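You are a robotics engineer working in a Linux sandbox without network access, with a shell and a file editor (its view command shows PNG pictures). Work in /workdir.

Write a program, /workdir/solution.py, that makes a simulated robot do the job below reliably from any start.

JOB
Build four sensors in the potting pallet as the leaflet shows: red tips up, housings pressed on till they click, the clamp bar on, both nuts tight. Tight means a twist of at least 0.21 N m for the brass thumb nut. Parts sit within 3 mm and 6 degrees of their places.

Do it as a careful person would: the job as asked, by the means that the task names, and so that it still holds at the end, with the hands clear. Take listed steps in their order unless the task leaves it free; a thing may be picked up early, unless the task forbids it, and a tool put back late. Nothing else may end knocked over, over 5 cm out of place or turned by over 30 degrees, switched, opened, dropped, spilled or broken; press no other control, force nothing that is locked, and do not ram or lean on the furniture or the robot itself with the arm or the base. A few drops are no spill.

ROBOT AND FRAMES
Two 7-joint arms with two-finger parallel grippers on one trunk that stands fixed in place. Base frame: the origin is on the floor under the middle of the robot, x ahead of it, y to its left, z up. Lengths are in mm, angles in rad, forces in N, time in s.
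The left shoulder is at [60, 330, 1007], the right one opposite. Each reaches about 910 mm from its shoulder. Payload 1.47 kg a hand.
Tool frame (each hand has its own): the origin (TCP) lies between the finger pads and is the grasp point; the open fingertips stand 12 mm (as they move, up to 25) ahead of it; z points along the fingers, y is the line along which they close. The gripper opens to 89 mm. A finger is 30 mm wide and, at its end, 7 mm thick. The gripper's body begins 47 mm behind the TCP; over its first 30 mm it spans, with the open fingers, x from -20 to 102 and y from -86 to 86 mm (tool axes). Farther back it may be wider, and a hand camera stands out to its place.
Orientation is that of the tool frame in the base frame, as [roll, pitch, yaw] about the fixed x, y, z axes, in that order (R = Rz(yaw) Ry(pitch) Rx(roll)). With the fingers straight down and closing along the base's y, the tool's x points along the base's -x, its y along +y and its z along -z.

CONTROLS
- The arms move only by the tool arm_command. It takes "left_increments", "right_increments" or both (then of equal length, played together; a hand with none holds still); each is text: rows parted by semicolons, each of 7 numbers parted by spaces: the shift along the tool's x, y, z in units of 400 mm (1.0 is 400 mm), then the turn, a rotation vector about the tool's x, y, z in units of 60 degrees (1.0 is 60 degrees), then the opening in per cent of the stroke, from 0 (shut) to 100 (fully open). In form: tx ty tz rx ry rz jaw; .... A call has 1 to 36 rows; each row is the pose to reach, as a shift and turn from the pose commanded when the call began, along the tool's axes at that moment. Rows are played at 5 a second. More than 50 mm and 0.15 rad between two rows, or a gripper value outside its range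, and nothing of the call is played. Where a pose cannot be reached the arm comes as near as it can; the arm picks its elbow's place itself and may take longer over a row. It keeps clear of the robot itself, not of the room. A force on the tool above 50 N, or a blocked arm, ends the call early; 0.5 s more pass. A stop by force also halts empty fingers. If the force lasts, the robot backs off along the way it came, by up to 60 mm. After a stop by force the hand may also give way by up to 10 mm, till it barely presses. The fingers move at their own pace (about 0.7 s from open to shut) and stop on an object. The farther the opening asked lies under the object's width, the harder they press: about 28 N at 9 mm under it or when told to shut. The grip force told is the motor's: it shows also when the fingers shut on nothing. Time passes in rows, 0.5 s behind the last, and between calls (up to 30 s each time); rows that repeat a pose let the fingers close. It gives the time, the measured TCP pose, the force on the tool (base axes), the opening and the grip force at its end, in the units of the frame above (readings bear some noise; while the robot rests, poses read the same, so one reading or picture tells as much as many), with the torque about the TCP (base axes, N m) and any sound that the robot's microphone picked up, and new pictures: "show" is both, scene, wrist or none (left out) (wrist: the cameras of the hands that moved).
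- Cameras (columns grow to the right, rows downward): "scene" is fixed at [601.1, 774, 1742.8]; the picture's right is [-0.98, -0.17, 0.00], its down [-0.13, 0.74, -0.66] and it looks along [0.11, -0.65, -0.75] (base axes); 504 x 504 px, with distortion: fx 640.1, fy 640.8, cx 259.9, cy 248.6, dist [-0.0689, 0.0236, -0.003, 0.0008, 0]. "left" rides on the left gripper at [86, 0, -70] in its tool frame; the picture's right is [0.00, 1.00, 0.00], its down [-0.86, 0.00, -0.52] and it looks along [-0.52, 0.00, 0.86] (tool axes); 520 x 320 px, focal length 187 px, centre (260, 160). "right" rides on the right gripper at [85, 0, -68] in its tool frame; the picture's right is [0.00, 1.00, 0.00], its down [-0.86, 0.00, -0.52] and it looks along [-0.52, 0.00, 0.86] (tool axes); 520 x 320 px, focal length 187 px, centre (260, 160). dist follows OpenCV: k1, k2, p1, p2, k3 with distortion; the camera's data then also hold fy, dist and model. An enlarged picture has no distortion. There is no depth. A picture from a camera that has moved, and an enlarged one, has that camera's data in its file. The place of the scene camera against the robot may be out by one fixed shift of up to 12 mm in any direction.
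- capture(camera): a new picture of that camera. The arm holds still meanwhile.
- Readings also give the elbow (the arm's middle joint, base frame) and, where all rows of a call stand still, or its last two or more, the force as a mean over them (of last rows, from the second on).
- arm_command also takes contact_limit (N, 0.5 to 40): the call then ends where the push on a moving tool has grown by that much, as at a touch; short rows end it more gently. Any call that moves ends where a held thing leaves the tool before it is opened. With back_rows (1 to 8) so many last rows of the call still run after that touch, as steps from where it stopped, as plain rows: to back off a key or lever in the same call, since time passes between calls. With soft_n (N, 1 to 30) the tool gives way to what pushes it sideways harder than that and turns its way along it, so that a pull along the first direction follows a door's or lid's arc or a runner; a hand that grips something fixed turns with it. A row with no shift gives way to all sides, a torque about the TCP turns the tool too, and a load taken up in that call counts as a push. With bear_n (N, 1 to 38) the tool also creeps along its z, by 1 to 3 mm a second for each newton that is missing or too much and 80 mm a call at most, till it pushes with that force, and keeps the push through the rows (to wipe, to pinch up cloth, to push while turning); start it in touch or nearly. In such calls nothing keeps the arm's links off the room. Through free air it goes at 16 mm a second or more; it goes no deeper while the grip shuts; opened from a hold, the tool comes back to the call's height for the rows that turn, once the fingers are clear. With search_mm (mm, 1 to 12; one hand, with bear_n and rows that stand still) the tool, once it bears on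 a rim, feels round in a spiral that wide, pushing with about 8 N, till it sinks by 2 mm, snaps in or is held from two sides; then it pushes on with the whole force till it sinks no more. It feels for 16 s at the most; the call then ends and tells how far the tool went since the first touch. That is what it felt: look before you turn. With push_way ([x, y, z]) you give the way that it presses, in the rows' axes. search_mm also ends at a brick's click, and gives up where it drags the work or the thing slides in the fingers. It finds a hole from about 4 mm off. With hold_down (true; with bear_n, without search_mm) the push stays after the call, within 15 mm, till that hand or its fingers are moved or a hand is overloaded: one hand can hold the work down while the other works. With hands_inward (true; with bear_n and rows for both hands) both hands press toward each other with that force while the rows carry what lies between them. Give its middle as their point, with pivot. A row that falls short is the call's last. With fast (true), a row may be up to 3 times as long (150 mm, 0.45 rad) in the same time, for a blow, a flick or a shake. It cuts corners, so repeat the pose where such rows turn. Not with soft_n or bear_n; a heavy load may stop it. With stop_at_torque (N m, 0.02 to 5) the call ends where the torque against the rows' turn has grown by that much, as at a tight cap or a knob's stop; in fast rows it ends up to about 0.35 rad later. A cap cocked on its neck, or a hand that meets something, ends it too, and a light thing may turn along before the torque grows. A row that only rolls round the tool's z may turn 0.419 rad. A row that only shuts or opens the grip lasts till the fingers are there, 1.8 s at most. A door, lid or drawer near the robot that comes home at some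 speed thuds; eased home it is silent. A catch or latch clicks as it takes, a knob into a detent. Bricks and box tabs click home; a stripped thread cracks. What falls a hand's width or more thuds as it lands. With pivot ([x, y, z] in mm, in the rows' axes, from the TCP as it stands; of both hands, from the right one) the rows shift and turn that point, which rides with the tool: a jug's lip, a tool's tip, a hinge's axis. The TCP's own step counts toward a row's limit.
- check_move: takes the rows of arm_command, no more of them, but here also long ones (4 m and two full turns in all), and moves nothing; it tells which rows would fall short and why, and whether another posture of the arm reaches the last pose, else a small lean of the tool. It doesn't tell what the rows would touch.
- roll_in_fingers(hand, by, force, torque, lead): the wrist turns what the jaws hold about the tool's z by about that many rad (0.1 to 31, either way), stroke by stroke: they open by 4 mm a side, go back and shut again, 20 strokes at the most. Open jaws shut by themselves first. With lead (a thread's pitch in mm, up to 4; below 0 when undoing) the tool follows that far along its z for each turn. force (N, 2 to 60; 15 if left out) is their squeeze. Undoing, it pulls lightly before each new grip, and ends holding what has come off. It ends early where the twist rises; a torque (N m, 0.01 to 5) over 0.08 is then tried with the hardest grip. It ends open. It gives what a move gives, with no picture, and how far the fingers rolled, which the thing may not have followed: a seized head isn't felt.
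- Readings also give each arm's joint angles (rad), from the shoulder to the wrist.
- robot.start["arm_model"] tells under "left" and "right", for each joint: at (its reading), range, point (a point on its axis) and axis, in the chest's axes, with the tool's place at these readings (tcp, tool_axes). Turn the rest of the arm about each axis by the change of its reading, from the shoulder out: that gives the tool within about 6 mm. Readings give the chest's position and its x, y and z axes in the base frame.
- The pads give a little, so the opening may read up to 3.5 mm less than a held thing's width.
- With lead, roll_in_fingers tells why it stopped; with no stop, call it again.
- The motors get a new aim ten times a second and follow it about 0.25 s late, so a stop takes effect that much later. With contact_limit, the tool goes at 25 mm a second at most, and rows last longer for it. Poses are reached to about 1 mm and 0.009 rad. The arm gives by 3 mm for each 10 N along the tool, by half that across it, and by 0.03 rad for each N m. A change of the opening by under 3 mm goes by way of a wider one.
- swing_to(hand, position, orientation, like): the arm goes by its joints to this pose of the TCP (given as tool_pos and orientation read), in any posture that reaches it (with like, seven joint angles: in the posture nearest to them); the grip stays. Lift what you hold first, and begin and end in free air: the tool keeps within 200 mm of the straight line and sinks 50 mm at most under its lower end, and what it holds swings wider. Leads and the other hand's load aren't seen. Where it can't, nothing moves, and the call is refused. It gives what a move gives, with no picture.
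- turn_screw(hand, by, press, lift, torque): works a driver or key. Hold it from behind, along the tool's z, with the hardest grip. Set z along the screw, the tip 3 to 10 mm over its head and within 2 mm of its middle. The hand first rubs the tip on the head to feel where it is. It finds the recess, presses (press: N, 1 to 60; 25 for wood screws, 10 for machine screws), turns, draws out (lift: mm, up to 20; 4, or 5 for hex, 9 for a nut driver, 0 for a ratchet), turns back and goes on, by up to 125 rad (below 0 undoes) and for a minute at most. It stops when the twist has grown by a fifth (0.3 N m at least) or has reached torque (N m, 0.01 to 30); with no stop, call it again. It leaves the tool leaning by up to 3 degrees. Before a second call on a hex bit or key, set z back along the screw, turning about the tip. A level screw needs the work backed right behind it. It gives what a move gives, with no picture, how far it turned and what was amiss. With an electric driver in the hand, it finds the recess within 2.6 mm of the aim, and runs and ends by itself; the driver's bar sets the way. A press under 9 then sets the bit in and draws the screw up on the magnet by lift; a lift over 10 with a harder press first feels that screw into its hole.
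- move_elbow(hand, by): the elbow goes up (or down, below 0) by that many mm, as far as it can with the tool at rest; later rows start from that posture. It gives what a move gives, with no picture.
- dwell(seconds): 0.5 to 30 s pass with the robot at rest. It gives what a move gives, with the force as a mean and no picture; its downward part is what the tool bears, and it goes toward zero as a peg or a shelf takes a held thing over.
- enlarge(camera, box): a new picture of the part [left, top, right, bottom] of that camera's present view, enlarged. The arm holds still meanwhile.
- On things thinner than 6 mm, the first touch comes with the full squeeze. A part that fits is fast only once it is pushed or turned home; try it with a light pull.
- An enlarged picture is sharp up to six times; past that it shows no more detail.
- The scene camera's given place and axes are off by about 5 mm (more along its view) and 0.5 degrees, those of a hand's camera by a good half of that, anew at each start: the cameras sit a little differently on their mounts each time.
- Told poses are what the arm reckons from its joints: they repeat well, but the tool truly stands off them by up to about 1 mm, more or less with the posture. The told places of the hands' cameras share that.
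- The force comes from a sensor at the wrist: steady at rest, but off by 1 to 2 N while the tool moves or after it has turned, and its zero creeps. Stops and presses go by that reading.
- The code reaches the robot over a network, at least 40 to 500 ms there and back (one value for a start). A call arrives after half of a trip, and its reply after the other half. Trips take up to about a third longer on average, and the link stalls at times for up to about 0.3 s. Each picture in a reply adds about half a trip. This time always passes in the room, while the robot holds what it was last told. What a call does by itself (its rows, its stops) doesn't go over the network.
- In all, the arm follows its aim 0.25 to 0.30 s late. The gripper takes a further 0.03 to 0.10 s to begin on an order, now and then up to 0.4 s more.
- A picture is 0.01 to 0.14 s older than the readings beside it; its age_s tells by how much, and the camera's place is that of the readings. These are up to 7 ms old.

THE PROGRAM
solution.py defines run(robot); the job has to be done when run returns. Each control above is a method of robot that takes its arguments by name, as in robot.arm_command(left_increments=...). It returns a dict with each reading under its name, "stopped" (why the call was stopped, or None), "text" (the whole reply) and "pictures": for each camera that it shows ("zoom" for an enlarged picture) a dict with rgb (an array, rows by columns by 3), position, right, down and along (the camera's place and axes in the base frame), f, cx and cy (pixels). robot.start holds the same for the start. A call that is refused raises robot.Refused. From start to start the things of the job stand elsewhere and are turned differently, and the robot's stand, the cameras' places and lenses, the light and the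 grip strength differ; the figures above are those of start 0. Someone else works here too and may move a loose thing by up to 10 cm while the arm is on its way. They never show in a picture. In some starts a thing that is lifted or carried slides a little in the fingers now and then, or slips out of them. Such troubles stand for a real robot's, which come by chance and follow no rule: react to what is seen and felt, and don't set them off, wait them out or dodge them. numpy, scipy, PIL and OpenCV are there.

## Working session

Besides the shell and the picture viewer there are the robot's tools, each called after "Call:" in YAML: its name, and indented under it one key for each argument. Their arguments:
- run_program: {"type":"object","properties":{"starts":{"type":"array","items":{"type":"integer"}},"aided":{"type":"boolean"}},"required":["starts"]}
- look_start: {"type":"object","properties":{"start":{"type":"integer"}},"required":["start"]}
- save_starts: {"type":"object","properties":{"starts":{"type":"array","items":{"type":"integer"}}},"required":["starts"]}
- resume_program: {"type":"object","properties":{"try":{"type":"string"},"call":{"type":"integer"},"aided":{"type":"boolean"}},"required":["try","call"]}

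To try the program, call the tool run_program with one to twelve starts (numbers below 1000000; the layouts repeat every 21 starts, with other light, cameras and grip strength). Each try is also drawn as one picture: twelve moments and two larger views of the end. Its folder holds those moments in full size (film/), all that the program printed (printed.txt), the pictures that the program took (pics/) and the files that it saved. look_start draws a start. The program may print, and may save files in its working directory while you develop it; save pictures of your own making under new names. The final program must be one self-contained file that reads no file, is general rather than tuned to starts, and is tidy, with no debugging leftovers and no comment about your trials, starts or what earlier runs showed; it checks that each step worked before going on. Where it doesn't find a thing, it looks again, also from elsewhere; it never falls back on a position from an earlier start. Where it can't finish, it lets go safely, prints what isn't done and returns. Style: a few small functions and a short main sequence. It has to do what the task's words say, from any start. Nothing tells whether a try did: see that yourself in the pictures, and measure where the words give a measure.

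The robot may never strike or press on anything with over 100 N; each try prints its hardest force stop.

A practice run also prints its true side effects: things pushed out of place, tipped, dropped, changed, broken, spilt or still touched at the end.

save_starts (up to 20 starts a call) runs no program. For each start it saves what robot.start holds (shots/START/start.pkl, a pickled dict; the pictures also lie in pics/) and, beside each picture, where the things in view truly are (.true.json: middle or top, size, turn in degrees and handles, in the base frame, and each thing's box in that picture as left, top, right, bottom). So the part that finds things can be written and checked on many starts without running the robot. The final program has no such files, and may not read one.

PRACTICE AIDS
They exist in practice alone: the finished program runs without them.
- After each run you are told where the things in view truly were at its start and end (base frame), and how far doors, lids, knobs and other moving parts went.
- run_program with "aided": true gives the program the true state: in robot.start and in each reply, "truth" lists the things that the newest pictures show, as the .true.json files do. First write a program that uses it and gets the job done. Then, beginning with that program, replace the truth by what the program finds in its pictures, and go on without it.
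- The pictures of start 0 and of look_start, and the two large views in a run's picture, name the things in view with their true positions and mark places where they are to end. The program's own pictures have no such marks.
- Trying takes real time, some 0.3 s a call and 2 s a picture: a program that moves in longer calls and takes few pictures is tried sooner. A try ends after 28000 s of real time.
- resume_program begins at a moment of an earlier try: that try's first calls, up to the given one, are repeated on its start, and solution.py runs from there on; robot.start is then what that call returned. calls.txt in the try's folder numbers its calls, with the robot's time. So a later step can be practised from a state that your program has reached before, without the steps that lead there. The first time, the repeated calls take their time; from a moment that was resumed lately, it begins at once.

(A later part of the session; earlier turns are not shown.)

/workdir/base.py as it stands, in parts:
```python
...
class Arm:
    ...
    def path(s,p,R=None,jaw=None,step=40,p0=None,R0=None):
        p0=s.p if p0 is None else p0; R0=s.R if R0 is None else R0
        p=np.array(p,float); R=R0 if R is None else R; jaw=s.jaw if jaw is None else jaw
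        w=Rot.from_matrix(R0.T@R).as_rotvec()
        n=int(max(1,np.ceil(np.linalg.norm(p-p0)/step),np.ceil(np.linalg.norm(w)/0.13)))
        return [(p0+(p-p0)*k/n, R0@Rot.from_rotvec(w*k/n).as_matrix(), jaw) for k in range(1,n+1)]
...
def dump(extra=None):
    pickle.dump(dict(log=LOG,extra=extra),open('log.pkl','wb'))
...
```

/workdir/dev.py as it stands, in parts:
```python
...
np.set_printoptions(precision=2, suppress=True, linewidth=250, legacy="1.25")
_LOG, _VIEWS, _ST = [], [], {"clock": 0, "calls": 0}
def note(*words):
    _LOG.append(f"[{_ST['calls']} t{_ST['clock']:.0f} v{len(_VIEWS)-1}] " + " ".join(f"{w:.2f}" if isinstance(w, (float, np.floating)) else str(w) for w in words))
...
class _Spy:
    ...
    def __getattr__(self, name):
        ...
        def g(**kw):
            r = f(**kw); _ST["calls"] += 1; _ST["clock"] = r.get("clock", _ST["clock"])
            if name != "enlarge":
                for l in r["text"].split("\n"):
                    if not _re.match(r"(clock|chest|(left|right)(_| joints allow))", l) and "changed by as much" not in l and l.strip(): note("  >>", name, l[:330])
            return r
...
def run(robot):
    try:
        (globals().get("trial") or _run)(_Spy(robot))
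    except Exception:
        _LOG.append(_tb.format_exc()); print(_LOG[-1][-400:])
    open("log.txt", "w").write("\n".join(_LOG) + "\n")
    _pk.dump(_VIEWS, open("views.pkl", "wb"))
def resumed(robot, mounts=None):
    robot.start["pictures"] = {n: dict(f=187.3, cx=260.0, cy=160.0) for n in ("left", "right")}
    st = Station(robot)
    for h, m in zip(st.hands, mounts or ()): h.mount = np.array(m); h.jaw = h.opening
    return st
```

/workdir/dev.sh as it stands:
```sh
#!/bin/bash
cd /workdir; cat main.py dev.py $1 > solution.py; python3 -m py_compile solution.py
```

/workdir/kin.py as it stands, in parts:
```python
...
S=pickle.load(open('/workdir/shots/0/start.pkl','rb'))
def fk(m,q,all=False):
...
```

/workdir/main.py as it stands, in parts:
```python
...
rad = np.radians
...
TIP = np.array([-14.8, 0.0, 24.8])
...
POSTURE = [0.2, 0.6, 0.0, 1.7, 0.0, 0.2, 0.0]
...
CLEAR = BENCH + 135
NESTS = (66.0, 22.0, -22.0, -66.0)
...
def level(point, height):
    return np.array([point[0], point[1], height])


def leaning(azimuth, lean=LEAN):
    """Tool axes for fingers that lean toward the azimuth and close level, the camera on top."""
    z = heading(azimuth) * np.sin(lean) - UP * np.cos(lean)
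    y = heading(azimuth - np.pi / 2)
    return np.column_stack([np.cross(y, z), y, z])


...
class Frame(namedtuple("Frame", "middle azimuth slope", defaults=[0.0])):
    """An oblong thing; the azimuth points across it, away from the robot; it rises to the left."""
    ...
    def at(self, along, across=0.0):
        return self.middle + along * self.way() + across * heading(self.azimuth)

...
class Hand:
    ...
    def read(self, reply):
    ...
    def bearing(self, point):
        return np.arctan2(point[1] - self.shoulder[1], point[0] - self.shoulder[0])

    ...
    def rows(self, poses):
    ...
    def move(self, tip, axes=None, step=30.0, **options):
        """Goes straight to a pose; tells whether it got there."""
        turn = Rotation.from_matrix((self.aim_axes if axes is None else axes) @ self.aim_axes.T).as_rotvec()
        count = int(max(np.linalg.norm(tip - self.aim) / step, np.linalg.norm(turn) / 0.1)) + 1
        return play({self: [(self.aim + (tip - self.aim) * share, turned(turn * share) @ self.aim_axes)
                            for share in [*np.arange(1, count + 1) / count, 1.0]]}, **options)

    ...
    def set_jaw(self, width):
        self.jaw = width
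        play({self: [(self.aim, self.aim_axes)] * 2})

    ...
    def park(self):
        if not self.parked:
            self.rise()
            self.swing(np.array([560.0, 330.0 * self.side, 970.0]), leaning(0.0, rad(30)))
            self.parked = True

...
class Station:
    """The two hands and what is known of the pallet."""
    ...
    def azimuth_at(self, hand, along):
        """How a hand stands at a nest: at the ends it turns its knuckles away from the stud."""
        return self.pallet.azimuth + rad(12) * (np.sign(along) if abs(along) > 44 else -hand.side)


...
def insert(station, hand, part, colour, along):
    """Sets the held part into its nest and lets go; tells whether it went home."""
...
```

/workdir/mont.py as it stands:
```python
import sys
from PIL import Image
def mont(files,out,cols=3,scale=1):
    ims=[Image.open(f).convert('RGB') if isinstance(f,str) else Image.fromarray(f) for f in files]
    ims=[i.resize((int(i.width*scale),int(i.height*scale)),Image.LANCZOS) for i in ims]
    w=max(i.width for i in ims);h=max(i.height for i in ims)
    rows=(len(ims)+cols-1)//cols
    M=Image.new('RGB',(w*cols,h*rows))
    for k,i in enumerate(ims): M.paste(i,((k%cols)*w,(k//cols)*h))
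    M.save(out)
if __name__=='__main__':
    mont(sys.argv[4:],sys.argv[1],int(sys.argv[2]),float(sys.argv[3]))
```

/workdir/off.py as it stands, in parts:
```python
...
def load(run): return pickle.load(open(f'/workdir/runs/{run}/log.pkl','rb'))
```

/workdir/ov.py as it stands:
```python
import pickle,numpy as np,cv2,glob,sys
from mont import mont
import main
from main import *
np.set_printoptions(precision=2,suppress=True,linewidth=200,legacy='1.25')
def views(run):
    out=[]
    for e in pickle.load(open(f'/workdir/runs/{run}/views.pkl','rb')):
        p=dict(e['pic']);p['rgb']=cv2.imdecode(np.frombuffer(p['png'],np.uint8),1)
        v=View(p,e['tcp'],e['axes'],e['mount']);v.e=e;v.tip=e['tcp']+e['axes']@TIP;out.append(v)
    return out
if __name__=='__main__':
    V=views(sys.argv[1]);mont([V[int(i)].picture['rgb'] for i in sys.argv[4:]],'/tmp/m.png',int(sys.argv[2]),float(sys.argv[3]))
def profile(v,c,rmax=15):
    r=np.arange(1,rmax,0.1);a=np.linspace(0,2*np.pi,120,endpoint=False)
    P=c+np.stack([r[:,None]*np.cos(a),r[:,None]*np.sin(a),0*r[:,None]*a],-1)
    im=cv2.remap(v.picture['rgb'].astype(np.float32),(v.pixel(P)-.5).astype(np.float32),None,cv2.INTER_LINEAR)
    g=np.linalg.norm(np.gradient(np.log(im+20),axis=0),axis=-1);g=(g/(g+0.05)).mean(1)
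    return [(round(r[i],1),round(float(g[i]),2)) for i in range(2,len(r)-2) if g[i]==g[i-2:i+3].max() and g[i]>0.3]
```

```bash
cd /workdir; cat > sumlog.py <<'E'
import sys,re,glob
pat = re.compile(r"MISSED|JAM|AGAIN|harder|>>|Traceback|Refused|wring|bar |Stopped|LYING|NOTE")
for run in sys.argv[1:]:
  for d in sorted(glob.glob(f'runs/{run}*')):
    L=open(d+'/log.txt').read().split('\n'); print('==',d); step=''; last=None
    for l in L:
        if 'STEP' in l: step=l.split('STEP')[1]
        if pat.search(l) and not re.search('heard: snap|torque grew',l):
            l=l.replace('; the commanded pose is now the measured one','').replace('arm_command ','')
            print(step if step!=last else '', l[:230]); last=step
E
python3 sumlog.py 017
```

```text
== runs/017_start0
 foot 1 [65 t108 v17] JAM 3.60 [-0.8 -1.  -0.2]
 foot 2 [90 t152 v22] JAM 3.76 [-0.2 -0.5  0.3]
 core 1 [161 t263 v37] JAM 6.99 [-0.1  0.   0.2]
 core 3 [211 t340 v47] JAM 6.50 [-0.8  0.1 -0.3]
 clamp bar [452 t734 v98] bar 11 [866.13  37.84 758.57] -12.10 2.94 2.11
 [465 t758 v100] bar 8 [689.91   5.51 858.86] -7.77 -3.01 0.86
 [470 t766 v102] bar 8 [737.97  -2.47 830.51] -6.58 -0.33 0.58
 [479 t784 v103] bar edge [-1.8, -1.5, -1.5, -1.8]
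 fitting nut 2 [615 t1082 v112] MISSED
 tightening nut 1 [762 t1389 v121] wring -0.01 [0.   0.13 0.11 0.19 0.25 0.26 0.33] 27.60 27.60
 tightening nut 2 [804 t1446 v124] wring 0.01 [ 0.    0.21  0.19  0.23  0.17  0.15  0.15  0.21  0.14  0.09  0.12  0.12  0.09  0.06  0.01 -0.02  0.1   0.11  0.18  0.26  0.23  0.28  0.24  0.2   0.2   0.19] 28.10 27.90
== runs/017_start2
 foot 1 [58 t92 v15]   >> stopped in row 7 (left hand): the held thing left the tool
 [58 t92 v15] MISSED
 foot 3 [127 t204 v30] JAM 4.39 [-0.9  0.5  1.1]
 foot 4 [152 t247 v35] JAM 3.60 [-1.   0.4  0.6]
 core 3 [225 t355 v50] JAM 8.39 [-1.3  0.2  1.3]
 housing 4 [444 t708 v97] JAM 3.61 [ 0.  -0.9  1.3]
 clamp bar [462 t738 v101] bar 12 [854.08  38.41 758.88] 3.18 0.68 1.87
 [475 t765 v103] bar 10 [685.77 -10.79 857.4 ] -9.56 -0.05 0.23
 [480 t773 v105] bar 10 [734.12 -18.7  831.05] -8.85 0.38 1.37
 [489 t792 v106] bar edge [-2.2, -2.0, -2.2, -2.5]
== runs/017_start3
 foot 1 [58 t94 v15] MISSED
 coil 2 [294 t466 v66]   >> right hand out of reach, approached as far as the arm can: row 1 (row 1: the arm is stretched; short by 3.0 mm and 0.0 rad)
 [320 t511 v70]   >> right hand out of reach, approached as far as the arm can: row 2 (row 2: the arm is stretched; short by 4.0 mm and 0.0 rad)
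 Traceback (most recent call last):
 Refused: it found no way there; nothing moved
== runs/017_start5
 clamp bar [443 t755 v98] bar 12 [855.63 -31.31 758.27] 2.51 -0.32 1.51
 [459 t784 v100] bar 7 [701.17   3.23 855.16] -2.51 -0.25 0.31
 [464 t792 v102] bar 8 [751.64   1.71 831.  ] -2.32 0.28 0.39
 [473 t812 v103] bar edge [-1.8, -1.8, -1.5, -1.5]
 tightening nut 1 [758 t1426 v118] wring -0.01 [ 0.    0.08  0.04 -0.02 -0.03 -0.    0.09  0.13  0.24  0.24  0.19  0.22  0.25  0.22  0.22  0.2   0.22  0.13  0.13  0.08  0.08  0.03  0.03  0.05  0.02 -0.06] 27.80 28.10
 [785 t1465 v119] wring -0.01 [ 0.    0.17  0.14  0.14  0.1   0.08  0.09  0.04 -0.01  0.02  0.12  0.2   0.2   0.22  0.31] 27.40 28.00
 tightening nut 2 [827 t1526 v122] wring 0.01 [ 0.    0.15  0.11  0.11  0.09  0.01  0.02  0.03 -0.03 -0.    0.07  0.11  0.18  0.27  0.23  0.28  0.18  0.16  0.13  0.2   0.11  0.11  0.08  0.12  0.11  0.07] 28.10 28.20
```

```bash
cd /workdir && sed -n '/STEP coil 2/,$p' runs/017_start3/log.txt | cut -c1-150 | head -24; grep -A8 "STEP foot 1" runs/017_start3/log.txt | cut -c1-330;  grep -A8 "STEP foot 1" runs/017_start2/log.txt | cut -c1-330; grep -A5 "STEP fitting nut 2" runs/017_start0/log.txt | cut -c1-330
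```

```text
[282 t444 v64] STEP coil 2
[286 t451 v65] pick coil blue 0.56 [ 603.5 -213.9  770. ] [-0.67  1.14  0.  ] 0.00
[289 t458 v65] gripped 18.40 [  0.2   -0.42 -17.41] [ 0.1 -0.1  0.1] 27.80
[293 t465 v66] pallet 7 [734.62  16.19 760.  ] -11.90 0.44
[294 t466 v66]   >> arm_command right hand out of reach, approached as far as the arm can: row 1 (row 1: the arm is stretched; short by 3.0 mm and 0.0
[296 t468 v67] in hand coil 0.59 [-0.13  0.32 -1.  ] 18.40
[299 t476 v67] lowered -4.28 [-0.1  0.  -0.4] False
[300 t477 v67] lowered -7.98 [ 0.   0.1 -0.2] False
[301 t478 v67] lowered -12.48 [-0.1 -0.1 -0.3] False
[302 t480 v67] lowered -15.98 [ 0.2  0.  -0.3] False
[306 t487 v68] pallet 4 [734.71  15.98 760.  ] -11.90 0.07
[309 t490 v69] in hand coil 0.60 [-0.05  0.29 -1.  ] 18.40
[312 t498 v69] lowered -4.31 [-0.1  0.1  0.1] False
[313 t500 v69] lowered -7.71 [0.  0.1 0.2] False
[314 t501 v69] lowered -12.41 [0.2 0.3 0.5] False
[315 t503 v69] lowered -15.71 [-0.1  0.3  0.3] False
[319 t510 v70] pallet 4 [734.75  15.77 760.  ] -11.88 0.08
[320 t511 v70]   >> arm_command right hand out of reach, approached as far as the arm can: row 2 (row 2: the arm is stretched; short by 4.0 mm and 0.0
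[322 t513 v71] in hand coil 0.60 [ 0.03  0.38 -1.  ] 18.40
[325 t521 v71] lowered -4.10 [ 0.  -0.2  0. ] False
[326 t522 v71] lowered -7.50 [ 0.  -0.2  0.1] False
[327 t524 v71] lowered -12.20 [ 0.1 -0.3  0.1] False
[328 t525 v71] lowered -15.50 [ 0.  -0.1  0. ] False
Traceback (most recent call last):
[44 t64 v12] STEP foot 1
[49 t68 v14] survey (680, 285) corr:1.12@707,305,745 foog:0.98@775,331,762 corr:0.97@694,264,745 corr:0.93@719,347,745 corr:0.92@682,221,745 foog:0.90@737,204,762 foog:0.83@750,246,762 foog:0.82@762,288,762 foog:0.54@742,95,762
[53 t84 v15] pick foot grey 0.46 [775.57 331.84 782.  ] [0.62 1.07 0.  ] -20.00
[56 t90 v15] gripped 0.00 [ -0.03   0.28 -12.8 ] [0.2 0.1 0. ] 22.70
[58 t94 v15] MISSED
[63 t99 v17] survey (680, 285) corr:1.10@707,305,745 corr:1.02@694,264,745 foog:0.94@762,288,762 foog:0.94@745,336,762 corr:0.94@720,347,745 corr:0.91@682,222,745 foog:0.89@738,204,762 foog:0.83@750,246,762 foog:0.53@742,94,762
[67 t113 v18] pick foot grey 0.47 [762.87 289.5  782.  ] [ 0.97  1.23 -0.  ] -15.00
[70 t119 v18] gripped 25.80 [ -0.06   0.06 -13.43] [ 0.1  0.2 -0.2] 28.30
[74 t126 v19] pallet 8 [735.23  14.79 760.  ] -11.80 0.23
[44 t62 v12] STEP foot 1
[49 t66 v14] survey (680, 285) corr:1.15@690,303,745 corr:1.05@698,260,745 foog:1.04@755,270,762 foog:1.00@737,356,762 corr:1.00@707,216,745 foog:0.97@764,228,762 corr:0.97@681,345,745 foog:0.91@746,313,762
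[53 t82 v15] pick foot grey 0.57 [754.91 269.83 782.  ] [-0.42 -0.37  0.  ] -40.00
[56 t88 v15] gripped 26.00 [ -0.14  -0.19 -13.7 ] [ 0.  -0.1  0.4] 28.40
[58 t92 v15]   >> arm_command stopped in row 7 (left hand): the held thing left the tool; the commanded pose is now the measured one
[58 t92 v15] MISSED
[64 t99 v17] survey (680, 285) corr:1.16@690,303,745 corr:1.04@698,259,745 corr:1.03@707,216,745 foog:0.98@764,228,762 foog:0.97@736,356,762 foog:0.96@750,269,762 corr:0.93@681,345,745 foog:0.90@746,313,762
[68 t113 v18] pick foot grey 0.53 [763.33 226.59 782.  ] [-0.38 -1.05 -0.  ] -30.00
[71 t119 v18] gripped 25.60 [ -0.13   0.03 -13.09] [0.1 0.  0.4] 27.40
[605 t1062 v111] STEP fitting nut 2
[610 t1070 v112] pick nut yellow 0.62 [593.6   68.62 752.  ] [-0.64 -0.82 -0.  ] 0.00
[613 t1078 v112] gripped 0.00 [  0.     0.25 -10.12] [0. 0. 0.] 20.50
[615 t1082 v112] MISSED
[621 t1090 v114] survey (610, 0) nuty:1.15@665,90,740 foog:0.71@707,190,740
[626 t1107 v115] pick nut yellow 0.57 [664.53  87.69 752.  ] [-0.91 -2.01  0.  ] 0.00
```

```bash
cd /workdir && cat > tab.py <<'E'
import sys,re,glob,numpy as np
for run in sys.argv[1:]:
  for d in sorted(glob.glob(f'runs/{run}*')):
    print('==',d); row=''
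    for l in open(d+'/log.txt').read().split('\n'):
        w=l.split('] ',1)[-1]; n=[float(x) for x in re.findall(r'-?\d+\.?\d*',w)]
        if w.startswith('STEP'): print(row); row=w[5:8]+w[-1]
        elif 'bar' in row or 'cla' in row[:3] or 'tig' in row[:3]: continue
        elif w.startswith('pick'): row+=f' p{n[0]:.2f}'
        elif w.startswith('in hand'): row+=f' | h{n[0]:.2f} {n[1]:.1f},{n[2]:.1f},{n[3]:.0f}'
        elif w.startswith('JAM'): row+=f' JAM{n[0]:.1f}'
        elif w.startswith('lowered'): row+=f' L{n[0]:.1f}({n[1]:.0f},{n[2]:.0f},{n[3]:.0f})'
        elif w.startswith('seen'): row+=f' s{n[0]:.2f} {n[1]:.1f},{n[2]:.1f}'
        elif w.startswith('pallet'): row+=f' P{n[0]:.0f}:{n[1]%100:.1f},{n[2]:.1f},{n[4]:.1f}'
    print(row)
E
python3 tab.py 017_start2 017_start0 | grep -v '^$'; grep -h calibrated runs/017*/log.txt | cut -c1-140
```

```text
== runs/017_start2
fint P8:36.0,-5.4,-13.0
foo1 p0.57 p0.53 P8:35.9,-6.1,-13.0 | h0.64 -0.1,-0.2,0 L0.1(-2,1,6) P8:35.6,-6.2,-13.0 s0.49 -0.2,-0.2
foo2 p0.37 P8:36.1,-6.3,-13.1 | h0.65 0.3,-0.1,0 L0.4(0,-0,0) L0.3(-3,1,5) P7:36.5,-5.5,-12.9 s0.46 0.3,-0.1
foo3 p0.35 P7:36.1,-6.1,-13.1 | h0.63 -0.2,-0.0,0 JAM4.4 L0.2(-3,2,6) P7:36.3,-5.9,-13.0 s0.45 -0.3,-1.1
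foo4 p0.36 P8:35.8,-5.9,-13.0 | h0.69 -0.0,-0.1,-1 JAM3.6 L-0.0(-6,3,4) P8:36.3,-5.7,-12.9 s0.44 -0.3,0.1
cor1 p0.51 P8:36.5,-6.2,-13.0 | h0.57 -0.1,-0.1,-9 L-3.3(0,-0,2) L-3.4(-2,0,6) P7:35.9,-6.4,-13.0 s0.51 -1.1,-0.4
cor2 p0.50 P8:36.4,-6.0,-12.9 | h0.61 -0.5,0.1,-3 L-2.8(-0,1,2) L-2.9(-2,2,7) P8:36.2,-6.1,-12.9 s0.52 0.4,-0.1
cor3 p0.49 P8:36.0,-6.5,-13.0 | h0.58 -0.6,0.0,-2 JAM8.4 L-1.8(-2,1,4) L-1.9(-4,2,8) P7:36.3,-6.2,-12.9 s0.52 0.3,-0.2
cor4 p0.52 P8:36.0,-5.6,-12.9 | h0.60 -0.5,0.1,-2 L-2.2(-0,1,3) L-2.3(-4,3,8) P8:35.8,-5.6,-12.9 s0.53 0.1,0.1
coi1 p0.65 P8:36.5,-6.7,-13.4 | h0.57 0.1,-0.2,0 L0.0(-1,-1,5) P7:36.3,-6.8,-13.3 s0.64 0.4,0.4
coi2 p0.58 P7:36.5,-6.9,-13.3 | h0.61 0.1,-0.2,-1 L0.2(-2,-1,5) P6:36.5,-7.0,-13.4 s0.62 0.3,0.1
coi3 p0.59 P8:34.5,-19.1,-9.1 | h0.61 -0.4,-0.2,0 L0.1(-2,-0,5) P8:34.6,-19.1,-9.1 s0.60 -0.2,-0.2
coi4 p0.65 P8:34.3,-18.4,-9.0 | h0.60 -0.1,-0.1,0 L-0.2(0,-1,5) P8:34.3,-18.4,-9.0 s0.59 -0.4,-0.3
hou1 p0.43 P8:34.1,-18.8,-9.0 | h0.55 0.3,-0.3,-1 L-2.4(-0,-0,3) L-2.4(-2,-1,6) P7:34.0,-19.0,-9.1 s0.39 -1.0,-0.2
hou2 p0.40 P7:34.0,-18.9,-9.0 | h0.56 -0.1,-0.4,-0 L-1.0(-1,-1,4) P6:34.3,-18.5,-9.0 s0.44 -0.4,-0.0
hou3 p0.40 P6:34.2,-18.9,-9.1 | h0.56 -0.2,-0.3,-1 L-2.3(-1,-1,3) L-2.3(-4,-2,8) P5:34.1,-18.9,-9.1 s0.39 -0.3,0.3
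hou4 p0.45 P5:34.0,-18.3,-9.0 | h0.60 -0.2,-0.2,-1 JAM3.6 L-1.5(-1,-1,4) P3:34.2,-18.4,-9.0 s0.35 -0.7,1.2
clar
== runs/017_start0
fint P8:33.3,0.3,-9.3
foo1 p0.38 P8:33.4,0.4,-9.4 | h0.63 -0.2,0.2,0 JAM3.6 L0.2(-2,0,4) P7:33.3,0.2,-9.3 s0.49 -0.0,0.3
foo2 p0.61 P8:33.2,-0.0,-9.4 | h0.63 -0.3,0.5,0 JAM3.8 L0.4(-4,0,6) P7:33.0,-0.2,-9.4 s0.51 0.4,0.3
foo3 p0.40 P7:33.3,0.7,-9.4 | h0.61 0.3,0.2,0 L0.2(-3,1,5) P7:33.1,0.5,-9.3 s0.51 0.1,0.4
foo4 p0.42 P8:33.1,0.2,-9.4 | h0.59 -0.2,0.3,0 L0.5(-3,1,5) P8:33.3,0.7,-9.3 s0.50 0.2,-0.0
cor1 p0.50 P8:33.5,0.0,-9.4 | h0.59 -0.0,0.3,-3 JAM7.0 L-2.7(-0,0,2) L-2.8(-2,0,6) P7:33.4,0.2,-9.3 s0.51 -0.1,-0.4
cor2 p0.53 P8:33.2,-0.1,-9.4 | h0.61 -0.5,0.6,-3 L-3.0(0,1,2) L-3.1(-2,2,7) P7:33.3,0.1,-9.3 s0.52 0.1,-1.1
cor3 p0.51 P8:33.0,0.2,-9.4 | h0.57 -0.1,0.5,-2 JAM6.5 L-2.7(-0,0,0) L-2.8(-2,1,5) P7:33.1,0.3,-9.4 s0.51 -0.0,-0.6
cor4 p0.53 P8:33.3,0.3,-9.3 | h0.59 -0.2,0.3,-3 L-3.3(-0,1,1) L-3.4(-2,2,6) P8:33.0,0.8,-9.2 s0.51 0.3,-0.1
coi1 p0.59 P8:32.3,-1.4,-9.9 | h0.61 -0.1,0.4,-2 L-2.5(0,-0,3) L-2.6(-2,-1,7) P7:32.7,-1.4,-9.8 s0.58 -0.2,-0.6
coi2 p0.53 P7:32.7,-0.8,-9.7 | h0.60 0.4,0.5,-2 L-2.4(1,0,2) L-2.4(-2,-1,8) P5:32.7,-0.7,-9.7 s0.62 0.1,0.0
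coi3 p0.54 P6:38.4,-3.5,-6.8 | h0.61 -0.1,0.4,-2 L-1.3(-1,-0,4) P6:38.2,-3.3,-6.8 s0.60 -0.4,-0.4
coi4 p0.59 P5:39.0,-3.3,-6.7 | h0.61 0.2,0.3,-2 L-2.2(-1,-1,4) L-2.2(-3,-1,8) P6:38.6,-3.4,-6.8 s0.61 -0.1,-0.4
hou1 p0.42 P6:38.2,-2.9,-6.8 | h0.60 -0.3,0.2,-3 L-4.0(-1,-0,0) L-4.1(-2,-1,4) L-4.2(-5,-3,8) P5:38.2,-3.4,-6.8 s0.34 -1.7,-1.3
hou2 p0.38 P5:38.1,-3.1,-6.8 | h0.58 0.1,0.6,-3 L-3.3(1,-0,2) L-4.3(-1,-1,6) P4:38.3,-3.6,-6.7 s0.35 -1.2,-0.6
hou3 p0.38 P5:38.3,-3.4,-6.7 | h0.59 -0.7,0.3,-2 L-2.5(0,-0,3) L-3.2(-2,-1,6) P4:38.0,-3.3,-6.8 s0.32 -1.0,0.6
hou4 p0.43 P4:38.6,-3.2,-6.7 | h0.60 -0.3,0.5,-3 L-3.1(0,-0,2) L-4.0(-2,-1,7) P3:38.5,-3.3,-6.8 s0.30 -1.5,1.7
clar
fit1 p0.43 P3:39.0,-2.3,-6.4 | h0.57 -0.5,0.1,-3 L-3.4(-1,-1,1) L-3.5(-4,1,6) P3:38.8,-1.8,-6.4 s0.34 0.8,1.3 P4:39.3,-2.1,-6.4
fit2 p0.62 p0.57 P3:37.3,-3.1,-6.1 | h0.48 -0.2,0.8,-8 L-3.6(-0,-0,0) L-8.2(-1,2,0) L-8.2(-3,2,5) P3:37.7,-3.5,-6.2 s0.34 -0.0,-1.0 P3:37.0,-3.5,-6.1
tig1
tig2
[20 t31 v5] calibrated left [8, 8, 8, 8, 8] [-0.07 -2.06 -2.98  0.23 -0.22 -0.07  0.57  2.83  1.08  0.26] 0.08
[39 t56 v11] calibrated right [8, 8, 8, 8, 8] [ 2.91  0.33 -7.79 -0.46  0.31  0.56 -1.67 -1.92  0.47 -0.43] 0.07
[20 t29 v5] calibrated left [8, 8, 8, 8, 8] [ 1.01 -0.24 -1.96  0.04 -0.   -0.02 -0.3  -0.15 -0.83  0.58] 0.08
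[39 t54 v11] calibrated right [8, 8, 8, 8, 8] [ 3.53  1.02  1.07  0.18  0.26 -0.46  5.28 -0.33 -1.71  0.48] 0.08
[20 t29 v5] calibrated left [8, 8, 8, 8, 8] [ 4.05 -1.91 -1.55  0.11  0.24 -0.11  3.58  0.22  1.02  0.28] 0.07
[39 t55 v11] calibrated right [8, 8, 8, 8, 8] [ 0.52  0.4  -1.51  0.59  0.37  0.72  1.78 -1.37  0.87 -0.35] 0.09
[20 t32 v5] calibrated left [8, 8, 8, 8, 8] [-1.56 -1.55  5.23  0.36 -0.07  0.11  1.44  0.49  0.65  0.27] 0.06
[39 t61 v11] calibrated right [8, 8, 8, 8, 8] [-2.9  -0.85  1.75  0.29  0.24  0.11 -1.64 -0.27 -0.02 -0.06] 0.05
```

```bash
cd /workdir
cat kin.py | head -50; python3 - <<'E'
s=open('dev.py').read()
s=s.replace('''            if name != "enlarge":
''','''            if name != "enlarge":
                _CALLS.append(dict(n=_ST["calls"], name=name, by=[_sys._getframe(k).f_code.co_name for k in (2, 3)], **{k: r.get(k) for k in r if k.startswith(("left_", "right_", "clock"))}))
''').replace('_LOG, _VIEWS, _ST = [], [],','_CALLS = []\n_LOG, _VIEWS, _ST = [], [],')
s=s.replace('''    _pk.dump(_VIEWS,''','''    _pk.dump(_CALLS, open("calls.pkl", "wb"))
    _pk.dump(_VIEWS,''')
open('dev.py','w').write(s)
E
cat > t7.py <<'E'
def trial(robot):
    st = Station(robot); h = st.right
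    st.pallet = Frame(np.array([735., 16, 760]), rad(-12))
    parts = [(625,-253),(604,-214),(667,-330),(646,-292)]
    h.park(); h.set_jaw(0)
    def q(w): note(w, np.array(_CALLS[-1]["right_joint angles"]), (h.tip - h.aim).round())
    for variant in ("swing", "cart"):
        for p, along in zip(parts, NESTS):
            p = level(p, CLEAR + 20)
            (h.swing if variant == "swing" or along == 66 else h.move)(p, leaning(h.bearing(p))); q(variant + " part")
            az = st.azimuth_at(h, along)
            h.move(level(st.pallet.at(along / 2, -75), CLEAR + 20), leaning(az)); q("  track")
            h.move(level(st.pallet.at(along), CLEAR)); q("  nest")
            h.aim, h.aim_axes = h.tip, h.axes
            h.move(level(h.aim, 840)); h.move(level(h.aim, CLEAR))
            h.move(level(st.pallet.at(along / 2, -75), CLEAR + 20), leaning(az)); q("  track")
E
./dev.sh t7.py
```

```text
import numpy as np, pickle
from scipy.spatial.transform import Rotation as Rot
from scipy.optimize import least_squares
S=pickle.load(open('/workdir/shots/0/start.pkl','rb'))
def fk(m,q,all=False):
    R=np.eye(3);t=np.zeros(3);pts=[];axs=[]
    for a,p,q0,qi in zip(m['axis'],m['point'],m['at'],q):
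        a=np.array(a);a=a/np.linalg.norm(a);p=np.array(p)
        pts.append(R@p+t+[0,0,1007]);axs.append(R@a)
        Rj=Rot.from_rotvec(a*(qi-q0)).as_matrix()
        t=R@(p-Rj@p)+t;R=R@Rj
    P=R@np.array(m['tcp'])+t+[0,0,1007]; Q=R@np.array(m['tool_axes']).T
    return (P,Q,np.array(pts),np.array(axs)) if all else (P,Q)
def ik(m,P,Q,q0):
    lo,hi=np.array(m['range']).T
    def f(q):
        p,R=fk(m,q)
        return np.r_[p-P,300*Rot.from_matrix(Q.T@R).as_rotvec(),0.05*(q-q0)]
    r=least_squares(f,np.clip(q0,lo+1e-3,hi-1e-3),bounds=(lo,hi))
    return r.x,np.linalg.norm(r.fun[:6])
```

Call:
run_program:
  starts: [3]

```text
start 3: the program ran to its end; ended at 93 s after 50 calls; force stops 0; side effects: none; picture: runs/018_start3/film.png
truly, at the start (base frame, mm): potting pallet middle [735.0, 17.0, 784.0], turned -102.0 degrees; sensor foot middle [774.0, 332.0, 772.0], turned -106.0 degrees; red-tipped core middle [719.0, 349.0, 765.0], turned -106.0 degrees; yellow coil middle [625.0, -253.0, 759.0], turned -61.0 degrees; sensor foot middle [762.0, 290.0, 772.0], turned -106.0 degrees; red-tipped core middle [706.0, 307.0, 765.0], turned -106.0 degrees; blue coil middle [604.0, -214.0, 759.0], turned -61.0 degrees; sensor foot middle [750.0, 248.0, 772.0], turned -106.0 degrees; red-tipped core middle [694.0, 264.0, 765.0], turned -106.0 degrees; blue coil middle [667.0, -330.0, 759.0], turned -61.0 degrees; sensor foot middle [737.0, 206.0, 772.0], turned -106.0 degrees; red-tipped core middle [681.0, 222.0, 765.0], turned -106.0 degrees; yellow coil middle [646.0, -292.0, 759.0], turned -61.0 degrees; clamp bar middle [878.0, -29.0, 756.0], turned -87.0 degrees; yellow sensor housing middle [718.0, -303.0, 773.0], turned -61.0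 degrees; blue sensor housing middle [697.0, -264.0, 773.0], turned -61.0 degrees
truly, at the end (base frame, mm): potting pallet middle [735.0, 17.0, 784.0], turned -102.0 degrees; sensor foot middle [774.0, 332.0, 772.0], turned -106.0 degrees; yellow coil middle [625.0, -253.0, 759.0], turned -61.0 degrees; sensor foot middle [762.0, 290.0, 772.0], turned -106.0 degrees; red-tipped core middle [706.0, 307.0, 765.0], turned -106.0 degrees; blue coil middle [604.0, -214.0, 759.0], turned -61.0 degrees; sensor foot middle [750.0, 248.0, 772.0], turned -106.0 degrees; red-tipped core middle [694.0, 264.0, 765.0], turned -106.0 degrees; blue coil middle [667.0, -330.0, 759.0], turned -61.0 degrees; sensor foot middle [737.0, 206.0, 772.0], turned -106.0 degrees; red-tipped core middle [681.0, 222.0, 765.0], turned -106.0 degrees; yellow coil middle [646.0, -292.0, 759.0], turned -61.0 degrees; clamp bar middle [878.0, -29.0, 756.0], turned -87.0 degrees; yellow sensor housing middle [718.0, -303.0, 773.0], turned -61.0 degrees; blue sensor housing middle [697.0, -264.0, 773.0], turned -61.0 degrees; blue sensor housing middle [675.0, -225.0, 773.0], turned -61.0 degrees
```

```bash
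cd /workdir && cut -c1-200 runs/018_start3/log.txt | sed 's/ v-1//'
```

```text
[3 t7] swing part [-0.17  0.13  0.41  2.44  0.47 -0.23 -0.43] [ 0.  0. -0.]
[4 t10]   track [ 1.56  1.07 -1.19  1.63  0.85  0.44  0.27] [-0.  0. -0.]
[5 t11]   nest [ 1.24  1.23 -1.11  1.21  0.81  0.54  0.36] [ 0. -0. -0.]
[8 t15]   track [ 1.56  1.07 -1.2   1.63  0.86  0.44  0.27] [-0.  0. -0.]
[9 t18] swing part [ 0.74  0.11 -0.65  2.48 -0.52 -0.25  0.47] [ 0. -0.  0.]
[10 t20]   track [ 1.33  0.7  -0.84  1.78 -0.09  0.24  0.86] [-0.  0. -1.]
[11 t22]   nest [ 1.04  0.86 -0.66  1.48 -0.03  0.29  0.76] [-0.  0.  0.]
[14 t26]   track [ 1.32  0.69 -0.84  1.78 -0.1   0.24  0.87] [-0. -0. -1.]
[15 t28] swing part [-0.04  0.22  0.12  2.3   0.42 -0.18 -0.38] [-0.  0. -0.]
[16 t31]   track [ 1.55  0.89 -1.1   1.81  0.7   0.28  0.27] [-1.  0. -0.]
[17 t33]   nest [ 1.26  0.95 -0.95  1.61  0.71  0.27  0.2 ] [-0. -0. -0.]
[20 t37]   track [ 1.55  0.89 -1.1   1.81  0.69  0.28  0.28] [-0.  0. -0.]
[21 t39] swing part [-0.07  0.17  0.23  2.38  0.45 -0.2  -0.41] [0. 1. 0.]
[22 t42]   track [ 1.63  1.24 -1.41  1.64  0.74  0.73  0.73] [-0. -1. -0.]
[23 t44]   nest [ 1.41  1.26 -1.32  1.52  0.79  0.65  0.64] [-0. -1. -0.]
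[26 t48]   track [ 1.64  1.25 -1.41  1.64  0.75  0.73  0.73] [-1.  0.  0.]
[27 t51] cart part [-0.18  0.13  0.43  2.43  0.54 -0.23 -0.49] [-0. -0. -0.]
[28 t54]   track [ 1.57  1.09 -1.21  1.63  0.88  0.45  0.26] [-0. -0. -0.]
[29 t55]   nest [ 1.25  1.24 -1.13  1.2   0.83  0.55  0.35] [-0. -0. -0.]
[32 t59]   track [ 1.57  1.09 -1.21  1.62  0.89  0.45  0.26] [-0.  0. -1.]
[33 t62] cart part [-0.17  0.09  0.47  2.5   0.39 -0.25 -0.35] [-0. -0. -1.]
[34 t65]   track [ 1.59  1.05 -1.22  1.71  0.93  0.42  0.18] [ 0.  0. -0.]
[35 t66]   nest [ 1.31  1.16 -1.11  1.41  0.91  0.45  0.2 ] [ 0. -0. -1.]
[38 t70]   track [ 1.6   1.06 -1.22  1.71  0.94  0.41  0.18] [-0.  0.  1.]
[39 t73] cart part [ 0.74  0.31 -0.62  2.1   1.64  0.03 -1.41] [ 0.  0. -0.]
[40 t77]   track [ 1.61  1.   -1.2   1.79  0.94  0.35  0.13] [0. 0. 0.]
[41 t78]   nest [ 1.34  1.06 -1.08  1.58  0.98  0.35  0.04] [-0. -0.  0.]
[44 t82]   track [ 1.61  0.99 -1.2   1.79  0.94  0.36  0.13] [-1.  0. -0.]
[45 t85] cart part [ 0.74  0.24 -0.52  2.16  1.67 -0.03 -1.46] [-0.  1.  0.]
[46 t88]   track [ 1.64  1.27 -1.44  1.63  0.81  0.75  0.7 ] [0. 1. 1.]
[47 t89]   nest [ 1.41  1.28 -1.34  1.52  0.83  0.67  0.62] [-0.  0.  1.]
[50 t93]   track [ 1.64  1.28 -1.44  1.63  0.81  0.76  0.7 ] [-0.  1. -1.]
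```

```bash
cd /workdir && cat > /tmp/t.py <<'E'
import sys; sys.path.insert(0,'/workdir')
from ov import *
import kin
C=pickle.load(open('runs/018_start3/calls.pkl','rb')); m=kin.S['arm_model']['right']
print(np.array(m['range']).round(2).tolist())
for a,b in zip(C,C[1:]):
    if b['name']=='swing_to':
        q0,q1=np.array(a['right_joint angles']),np.array(b['right_joint angles'])
        P=[]
        for s in np.linspace(0,1,9):
            p,R=kin.fk(m,q0+(q1-q0)*s); P.append((p+R@TIP).round())
        print(b['n'],np.array(P).T.astype(int).tolist())
# nominal posture at nests
for along in NESTS:
    pal=Frame(np.array([735.,16,760]),rad(-12)); t=level(pal.at(along),875)
    b=np.arctan2(t[1]+330,t[0]-60)
    for off in (0,-15,-30,-45):
        ax=leaning(b+rad(off)); best=None
        from scipy.optimize import minimize
        from scipy.spatial.transform import Rotation as Rot
        def con(q):
            p,R=kin.fk(m,q); return np.r_[(p+R@TIP-t)/300,Rot.from_matrix(ax.T@R).as_rotvec()]
        r=minimize(lambda q:((q-POSTURE)**2).sum(),np.array(POSTURE)+[.3,0,0,0,0,0,0],constraints=dict(type='eq',fun=con),method='SLSQP')
        print(along,off,r.x)
E
python3 /tmp/t.py
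```

```text
[[-3.05, 3.05], [-2.02, 2.06], [-3.05, 3.05], [-0.05, 3.16], [-3.05, 3.05], [-1.66, 3.11], [-3.05, 3.05]]
3 [[559, 573, 584, 595, 604, 612, 618, 622, 625], [-330, -314, -300, -287, -277, -268, -261, -256, -253], [970, 961, 952, 942, 933, 923, 914, 904, 894]]
9 [[668, 693, 703, 702, 692, 677, 657, 633, 604], [64, -21, -92, -149, -189, -214, -225, -224, -213], [895, 893, 888, 881, 875, 872, 874, 881, 895]]
15 [[664, 677, 685, 689, 691, 690, 686, 678, 667], [43, -12, -61, -108, -153, -197, -241, -285, -330], [895, 871, 857, 850, 851, 857, 868, 881, 895]]
21 [[659, 672, 672, 666, 660, 656, 653, 650, 646], [21, -53, -110, -153, -186, -213, -238, -264, -291], [894, 846, 812, 795, 794, 806, 829, 860, 895]]
27 [[654, 673, 660, 637, 621, 616, 619, 624, 624], [-2, -110, -181, -216, -227, -227, -228, -237, -253], [895, 814, 750, 713, 707, 729, 773, 832, 894]]
66.0 0 [ 0.52  0.81  0.02  1.42 -0.06  0.13  0.05]
66.0 -15 [ 0.81  0.85 -0.36  1.38 -0.07  0.2   0.47]
66.0 -30 [ 0.96  0.93 -0.55  1.27 -0.16  0.4   0.86]
66.0 -45 [ 0.96  1.04 -0.57  1.02 -0.25  0.71  1.17]
22.0 0 [ 0.48  0.71  0.01  1.59 -0.05  0.05  0.04]
22.0 -15 [ 0.85  0.76 -0.42  1.56 -0.04  0.12  0.45]
22.0 -30 [ 1.03  0.86 -0.64  1.46 -0.12  0.31  0.85]
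22.0 -45 [ 1.03  0.94 -0.65  1.26 -0.24  0.6   1.19]
-22.0 0 [ 0.44  0.63  0.01  1.74 -0.04 -0.01  0.03]
-22.0 -15 [ 0.87  0.69 -0.47  1.71  0.01  0.06  0.42]
-22.0 -30 [ 1.09  0.8  -0.73  1.62 -0.06  0.25  0.82]
-22.0 -45 [ 1.1   0.87 -0.74  1.45 -0.22  0.53  1.19]
-66.0 0 [ 0.4   0.55  0.    1.86 -0.03 -0.06  0.02]
-66.0 -15 [ 0.9   0.63 -0.53  1.84  0.05  0.01  0.38]
-66.0 -30 [ 1.15  0.76 -0.81  1.75  0.01  0.19  0.78]
-66.0 -45 [ 1.17  0.83 -0.84  1.6  -0.17  0.47  1.17]
```

```bash
cd /workdir && cat > t8.py <<'E'
def trial(robot):
    st = resumed(robot); h = st.right; h.jaw = 0
    st.pallet = Frame(np.array([734.62, 16.19, 760]), rad(-11.9))
    note(robot.start["right_joint angles"], robot.start["right_elbow"], h.tip, robot.start["left_tool_pos"], robot.start["left_elbow"])
    def q(w): note(w, np.array(_CALLS[-1]["right_joint angles"]), h.tip, (h.tip - h.aim).round(1), _CALLS[-1]["right_elbow"])
    goal = level(st.pallet.at(22), CLEAR); home = h.tip.copy()
    for step in (30, 15, 8):
        n = int(np.linalg.norm(goal - h.aim) / step) + 1
        r = robot.check_move(right_increments=h.rows([(h.aim + (goal - h.aim) * k / n, h.aim_axes) for k in range(1, n + 1)]))
    h.move(goal); q("30"); h.aim, h.aim_axes = h.tip, h.axes
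    h.move(goal); q("30"); h.aim, h.aim_axes = h.tip, h.axes
    h.move(goal, step=10); q("10"); h.aim, h.aim_axes = h.tip, h.axes
    h.move(level(home, 900)); h.aim, h.aim_axes = h.tip, h.axes
    def planar(tip):
        b = h.bearing(tip); axes = leaning(b)
        h.read(robot.swing_to(hand="right", position=(tip - axes @ TIP).tolist(), like=[b, .5, 0, 1.9, 0, .1, 0], orientation=Rotation.from_matrix(axes).as_euler("xyz").tolist()))
        h.aim, h.aim_axes = tip, axes; q("planar")
    h.move(h.aim, leaning(h.bearing(h.aim))); q("turned to bearing")
    for p, along in zip([(625,-253),(604,-214),(667,-330),(720,-292)], NESTS):
        planar(level(p, 900))
        h.move(level(p, 835), leaning(h.bearing(p) + rad(-35 if along > 0 else 35))); q("  part")
        h.move(level(p, 900), leaning(h.bearing(p))); q("  back")
        t = level(st.pallet.at(along / 2, -75), 900)
        planar(t)
        h.move(level(st.pallet.at(along), 875), leaning(st.azimuth_at(h, along))); q("  nest")
        h.move(level(h.aim, 840)); h.move(level(h.aim, CLEAR))
        h.move(t, leaning(h.bearing(t))); q("  track")
E
./dev.sh t8.py
```

```text
(no output)
```

Call:
resume_program:
  try: "017_start3"
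  call: 292

```text
start 3: the program ran to its end; ended at 472 s after 9 calls; force stops 0; side effects: pot coil1 is still touched; picture: runs/019_start3/film.png
truly, at the start (base frame, mm): potting pallet middle [735.0, 17.0, 784.0], turned -102.0 degrees; sensor foot middle [774.0, 332.0, 772.0], turned -106.0 degrees; red-tipped core middle [719.0, 349.0, 765.0], turned -106.0 degrees; yellow coil middle [625.0, -253.0, 759.0], turned -61.0 degrees; sensor foot middle [762.0, 290.0, 772.0], turned -106.0 degrees; red-tipped core middle [706.0, 307.0, 765.0], turned -106.0 degrees; blue coil middle [604.0, -214.0, 759.0], turned -61.0 degrees; sensor foot middle [750.0, 248.0, 772.0], turned -106.0 degrees; red-tipped core middle [694.0, 264.0, 765.0], turned -106.0 degrees; blue coil middle [667.0, -330.0, 759.0], turned -61.0 degrees; sensor foot middle [737.0, 206.0, 772.0], turned -106.0 degrees; red-tipped core middle [681.0, 222.0, 765.0], turned -106.0 degrees; yellow coil middle [646.0, -292.0, 759.0], turned -61.0 degrees; clamp bar middle [878.0, -29.0, 756.0], turned -87.0 degrees; yellow sensor housing middle [718.0, -303.0, 773.0], turned -61.0 degrees; blue sensor housing middle [697.0, -264.0, 773.0], turned -61.0 degrees
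truly, at the end (base frame, mm): potting pallet middle [735.0, 16.0, 784.0], turned -102.0 degrees; sensor foot middle [740.0, 38.0, 764.0], turned -129.0 degrees; red-tipped core middle [730.0, -5.0, 782.0], turned -131.0 degrees; yellow coil middle [748.0, 80.0, 785.0], turned -74.0 degrees; sensor foot middle [748.0, 81.0, 764.0], turned -88.0 degrees; red-tipped core middle [748.0, 80.0, 782.0], turned -103.0 degrees; blue coil middle [664.0, 42.0, 906.0], turned -42.0 degrees; sensor foot middle [722.0, -48.0, 764.0], turned -124.0 degrees; red-tipped core middle [740.0, 38.0, 782.0], turned -124.0 degrees; blue coil middle [667.0, -330.0, 759.0], turned -61.0 degrees; sensor foot middle [730.0, -5.0, 764.0], turned -119.0 degrees; red-tipped core middle [722.0, -48.0, 782.0], turned -120.0 degrees; yellow coil middle [646.0, -292.0, 759.0], turned -61.0 degrees; clamp bar middle [878.0, -29.0, 756.0], turned -87.0 degrees; yellow sensor housing middle [718.0, -303.0, 773.0], turned -61.0 degrees; blue sensor housing middle [697.0, -264.0, 773.0], turned -61.0 degrees
^^^^^^^^^^^^^^^^^^^^^^^^^^^^^^^^^^^^^^^^^^
  File "solution.py", line 1017, in g
    r = f(**kw); _ST["calls"] += 1; _ST["clock"] = r.get("clock", _ST["clock"])
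           ~~~~~~~~~~~~^^
Refused: it found no way there; nothing moved
```

```bash
cd /workdir; cut -c1-260 runs/019_start3/log.txt | sed 's/ v-1//' | sed -E 's/ \[[^]]*\]$//'
```

```text
[0 t0] [0.579, 1.028, 0.513, 0.925, 1.876, -0.965, -1.77] [276.0, -158.0, 1119.1] [663.62  42.72 874.81] [560.1, 329.1, 998.6]
[1 t0]   >> check_move right hand would fall short: row 2, 3 (row 2: the arm is stretched; short by 26.0 mm and 0.0 rad; another posture of the arm reaches the last pose)
[2 t0]   >> check_move right hand would fall short: row 3, 4, 5, 6 (row 3: the arm is stretched; short by 14.0 mm and 0.0 rad; another posture of the arm reaches the last pose)
[3 t0]   >> check_move right hand would fall short: row 4, 5, 6, 7, 8, 9, 10 (row 4: the arm is stretched; short by 7.0 mm and 0.0 rad; another posture of the arm reaches the last pose)
[4 t466]   >> arm_command right hand out of reach, approached as far as the arm can: row 2 (row 2: the arm is stretched; short by 26.0 mm and 0.0 rad)
[4 t466] 30 [ 0.6   1.26  0.76  0.48  1.73 -1.09 -2.03] [687.72  40.11 875.31] [-51.4   2.4   0.3]
[5 t467]   >> arm_command right hand out of reach, approached as far as the arm can: row 1 (row 1: the arm is stretched; short by 25.0 mm and 0.0 rad)
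[5 t467] 30 [ 0.58  1.26  0.79  0.5   1.7  -1.09 -2.01] [688.97  39.54 874.52] [-50.2   1.8  -0.5]
[6 t468]   >> arm_command right hand out of reach, approached as far as the arm can: row 1 (row 1: the arm is stretched; short by 8.0 mm and 0.0 rad)
[6 t468] 10 [ 0.58  1.26  0.79  0.5   1.7  -1.09 -2.01] [688.87  39.76 874.42] [-50.3   2.   -0.6]
[8 t471] turned to bearing [ 0.09  0.87  0.96  1.34  1.82 -0.67 -2.25] [663.55  41.89 899.81] [-0.2  0.2 -0.4]
Traceback (most recent call last):
  File "solution.py", line 1027, in run
    (globals().get("trial") or _run)(_Spy(robot))
    ~~~~~~~~~~~~~~~~~~~~~~~~~~~~~~~~^^^^^^^^^^^^^
  File "solution.py", line 1057, in trial
    planar(level(p, 900))
    ~~~~~~^^^^^^^^^^^^^^^
  File "solution.py", line 1053, in planar
    h.read(robot.swing_to(hand="right", position=(tip - axes @ TIP).tolist(), like=[b, .5, 0, 1.9, 0, .1, 0], orientation=Rotation.from_matrix(axes).as_euler("xyz").tolist()))
           ~~~~~~~~~~~~~~^^^^^^^^^^^^^^^^^^^^^^^^^^^^^^^^^^^^^^^^^^^^^^^^^^^^^^^^^^^^^^^^^^^^^^^^^^^^^^^^^^^^^^^^^^^^^^^^^^^^^^^^^^^^^^^^^^^^^^^^^^^^^^^^^^^^^^^^^^^^^^^^^^^^^
  File "solution.py", line 1017, in g
    r = f(**kw); _ST["calls"] += 1; _ST["clock"] = r.get("clock", _ST["clock"])
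Refused: it found no way there; nothing moved
```

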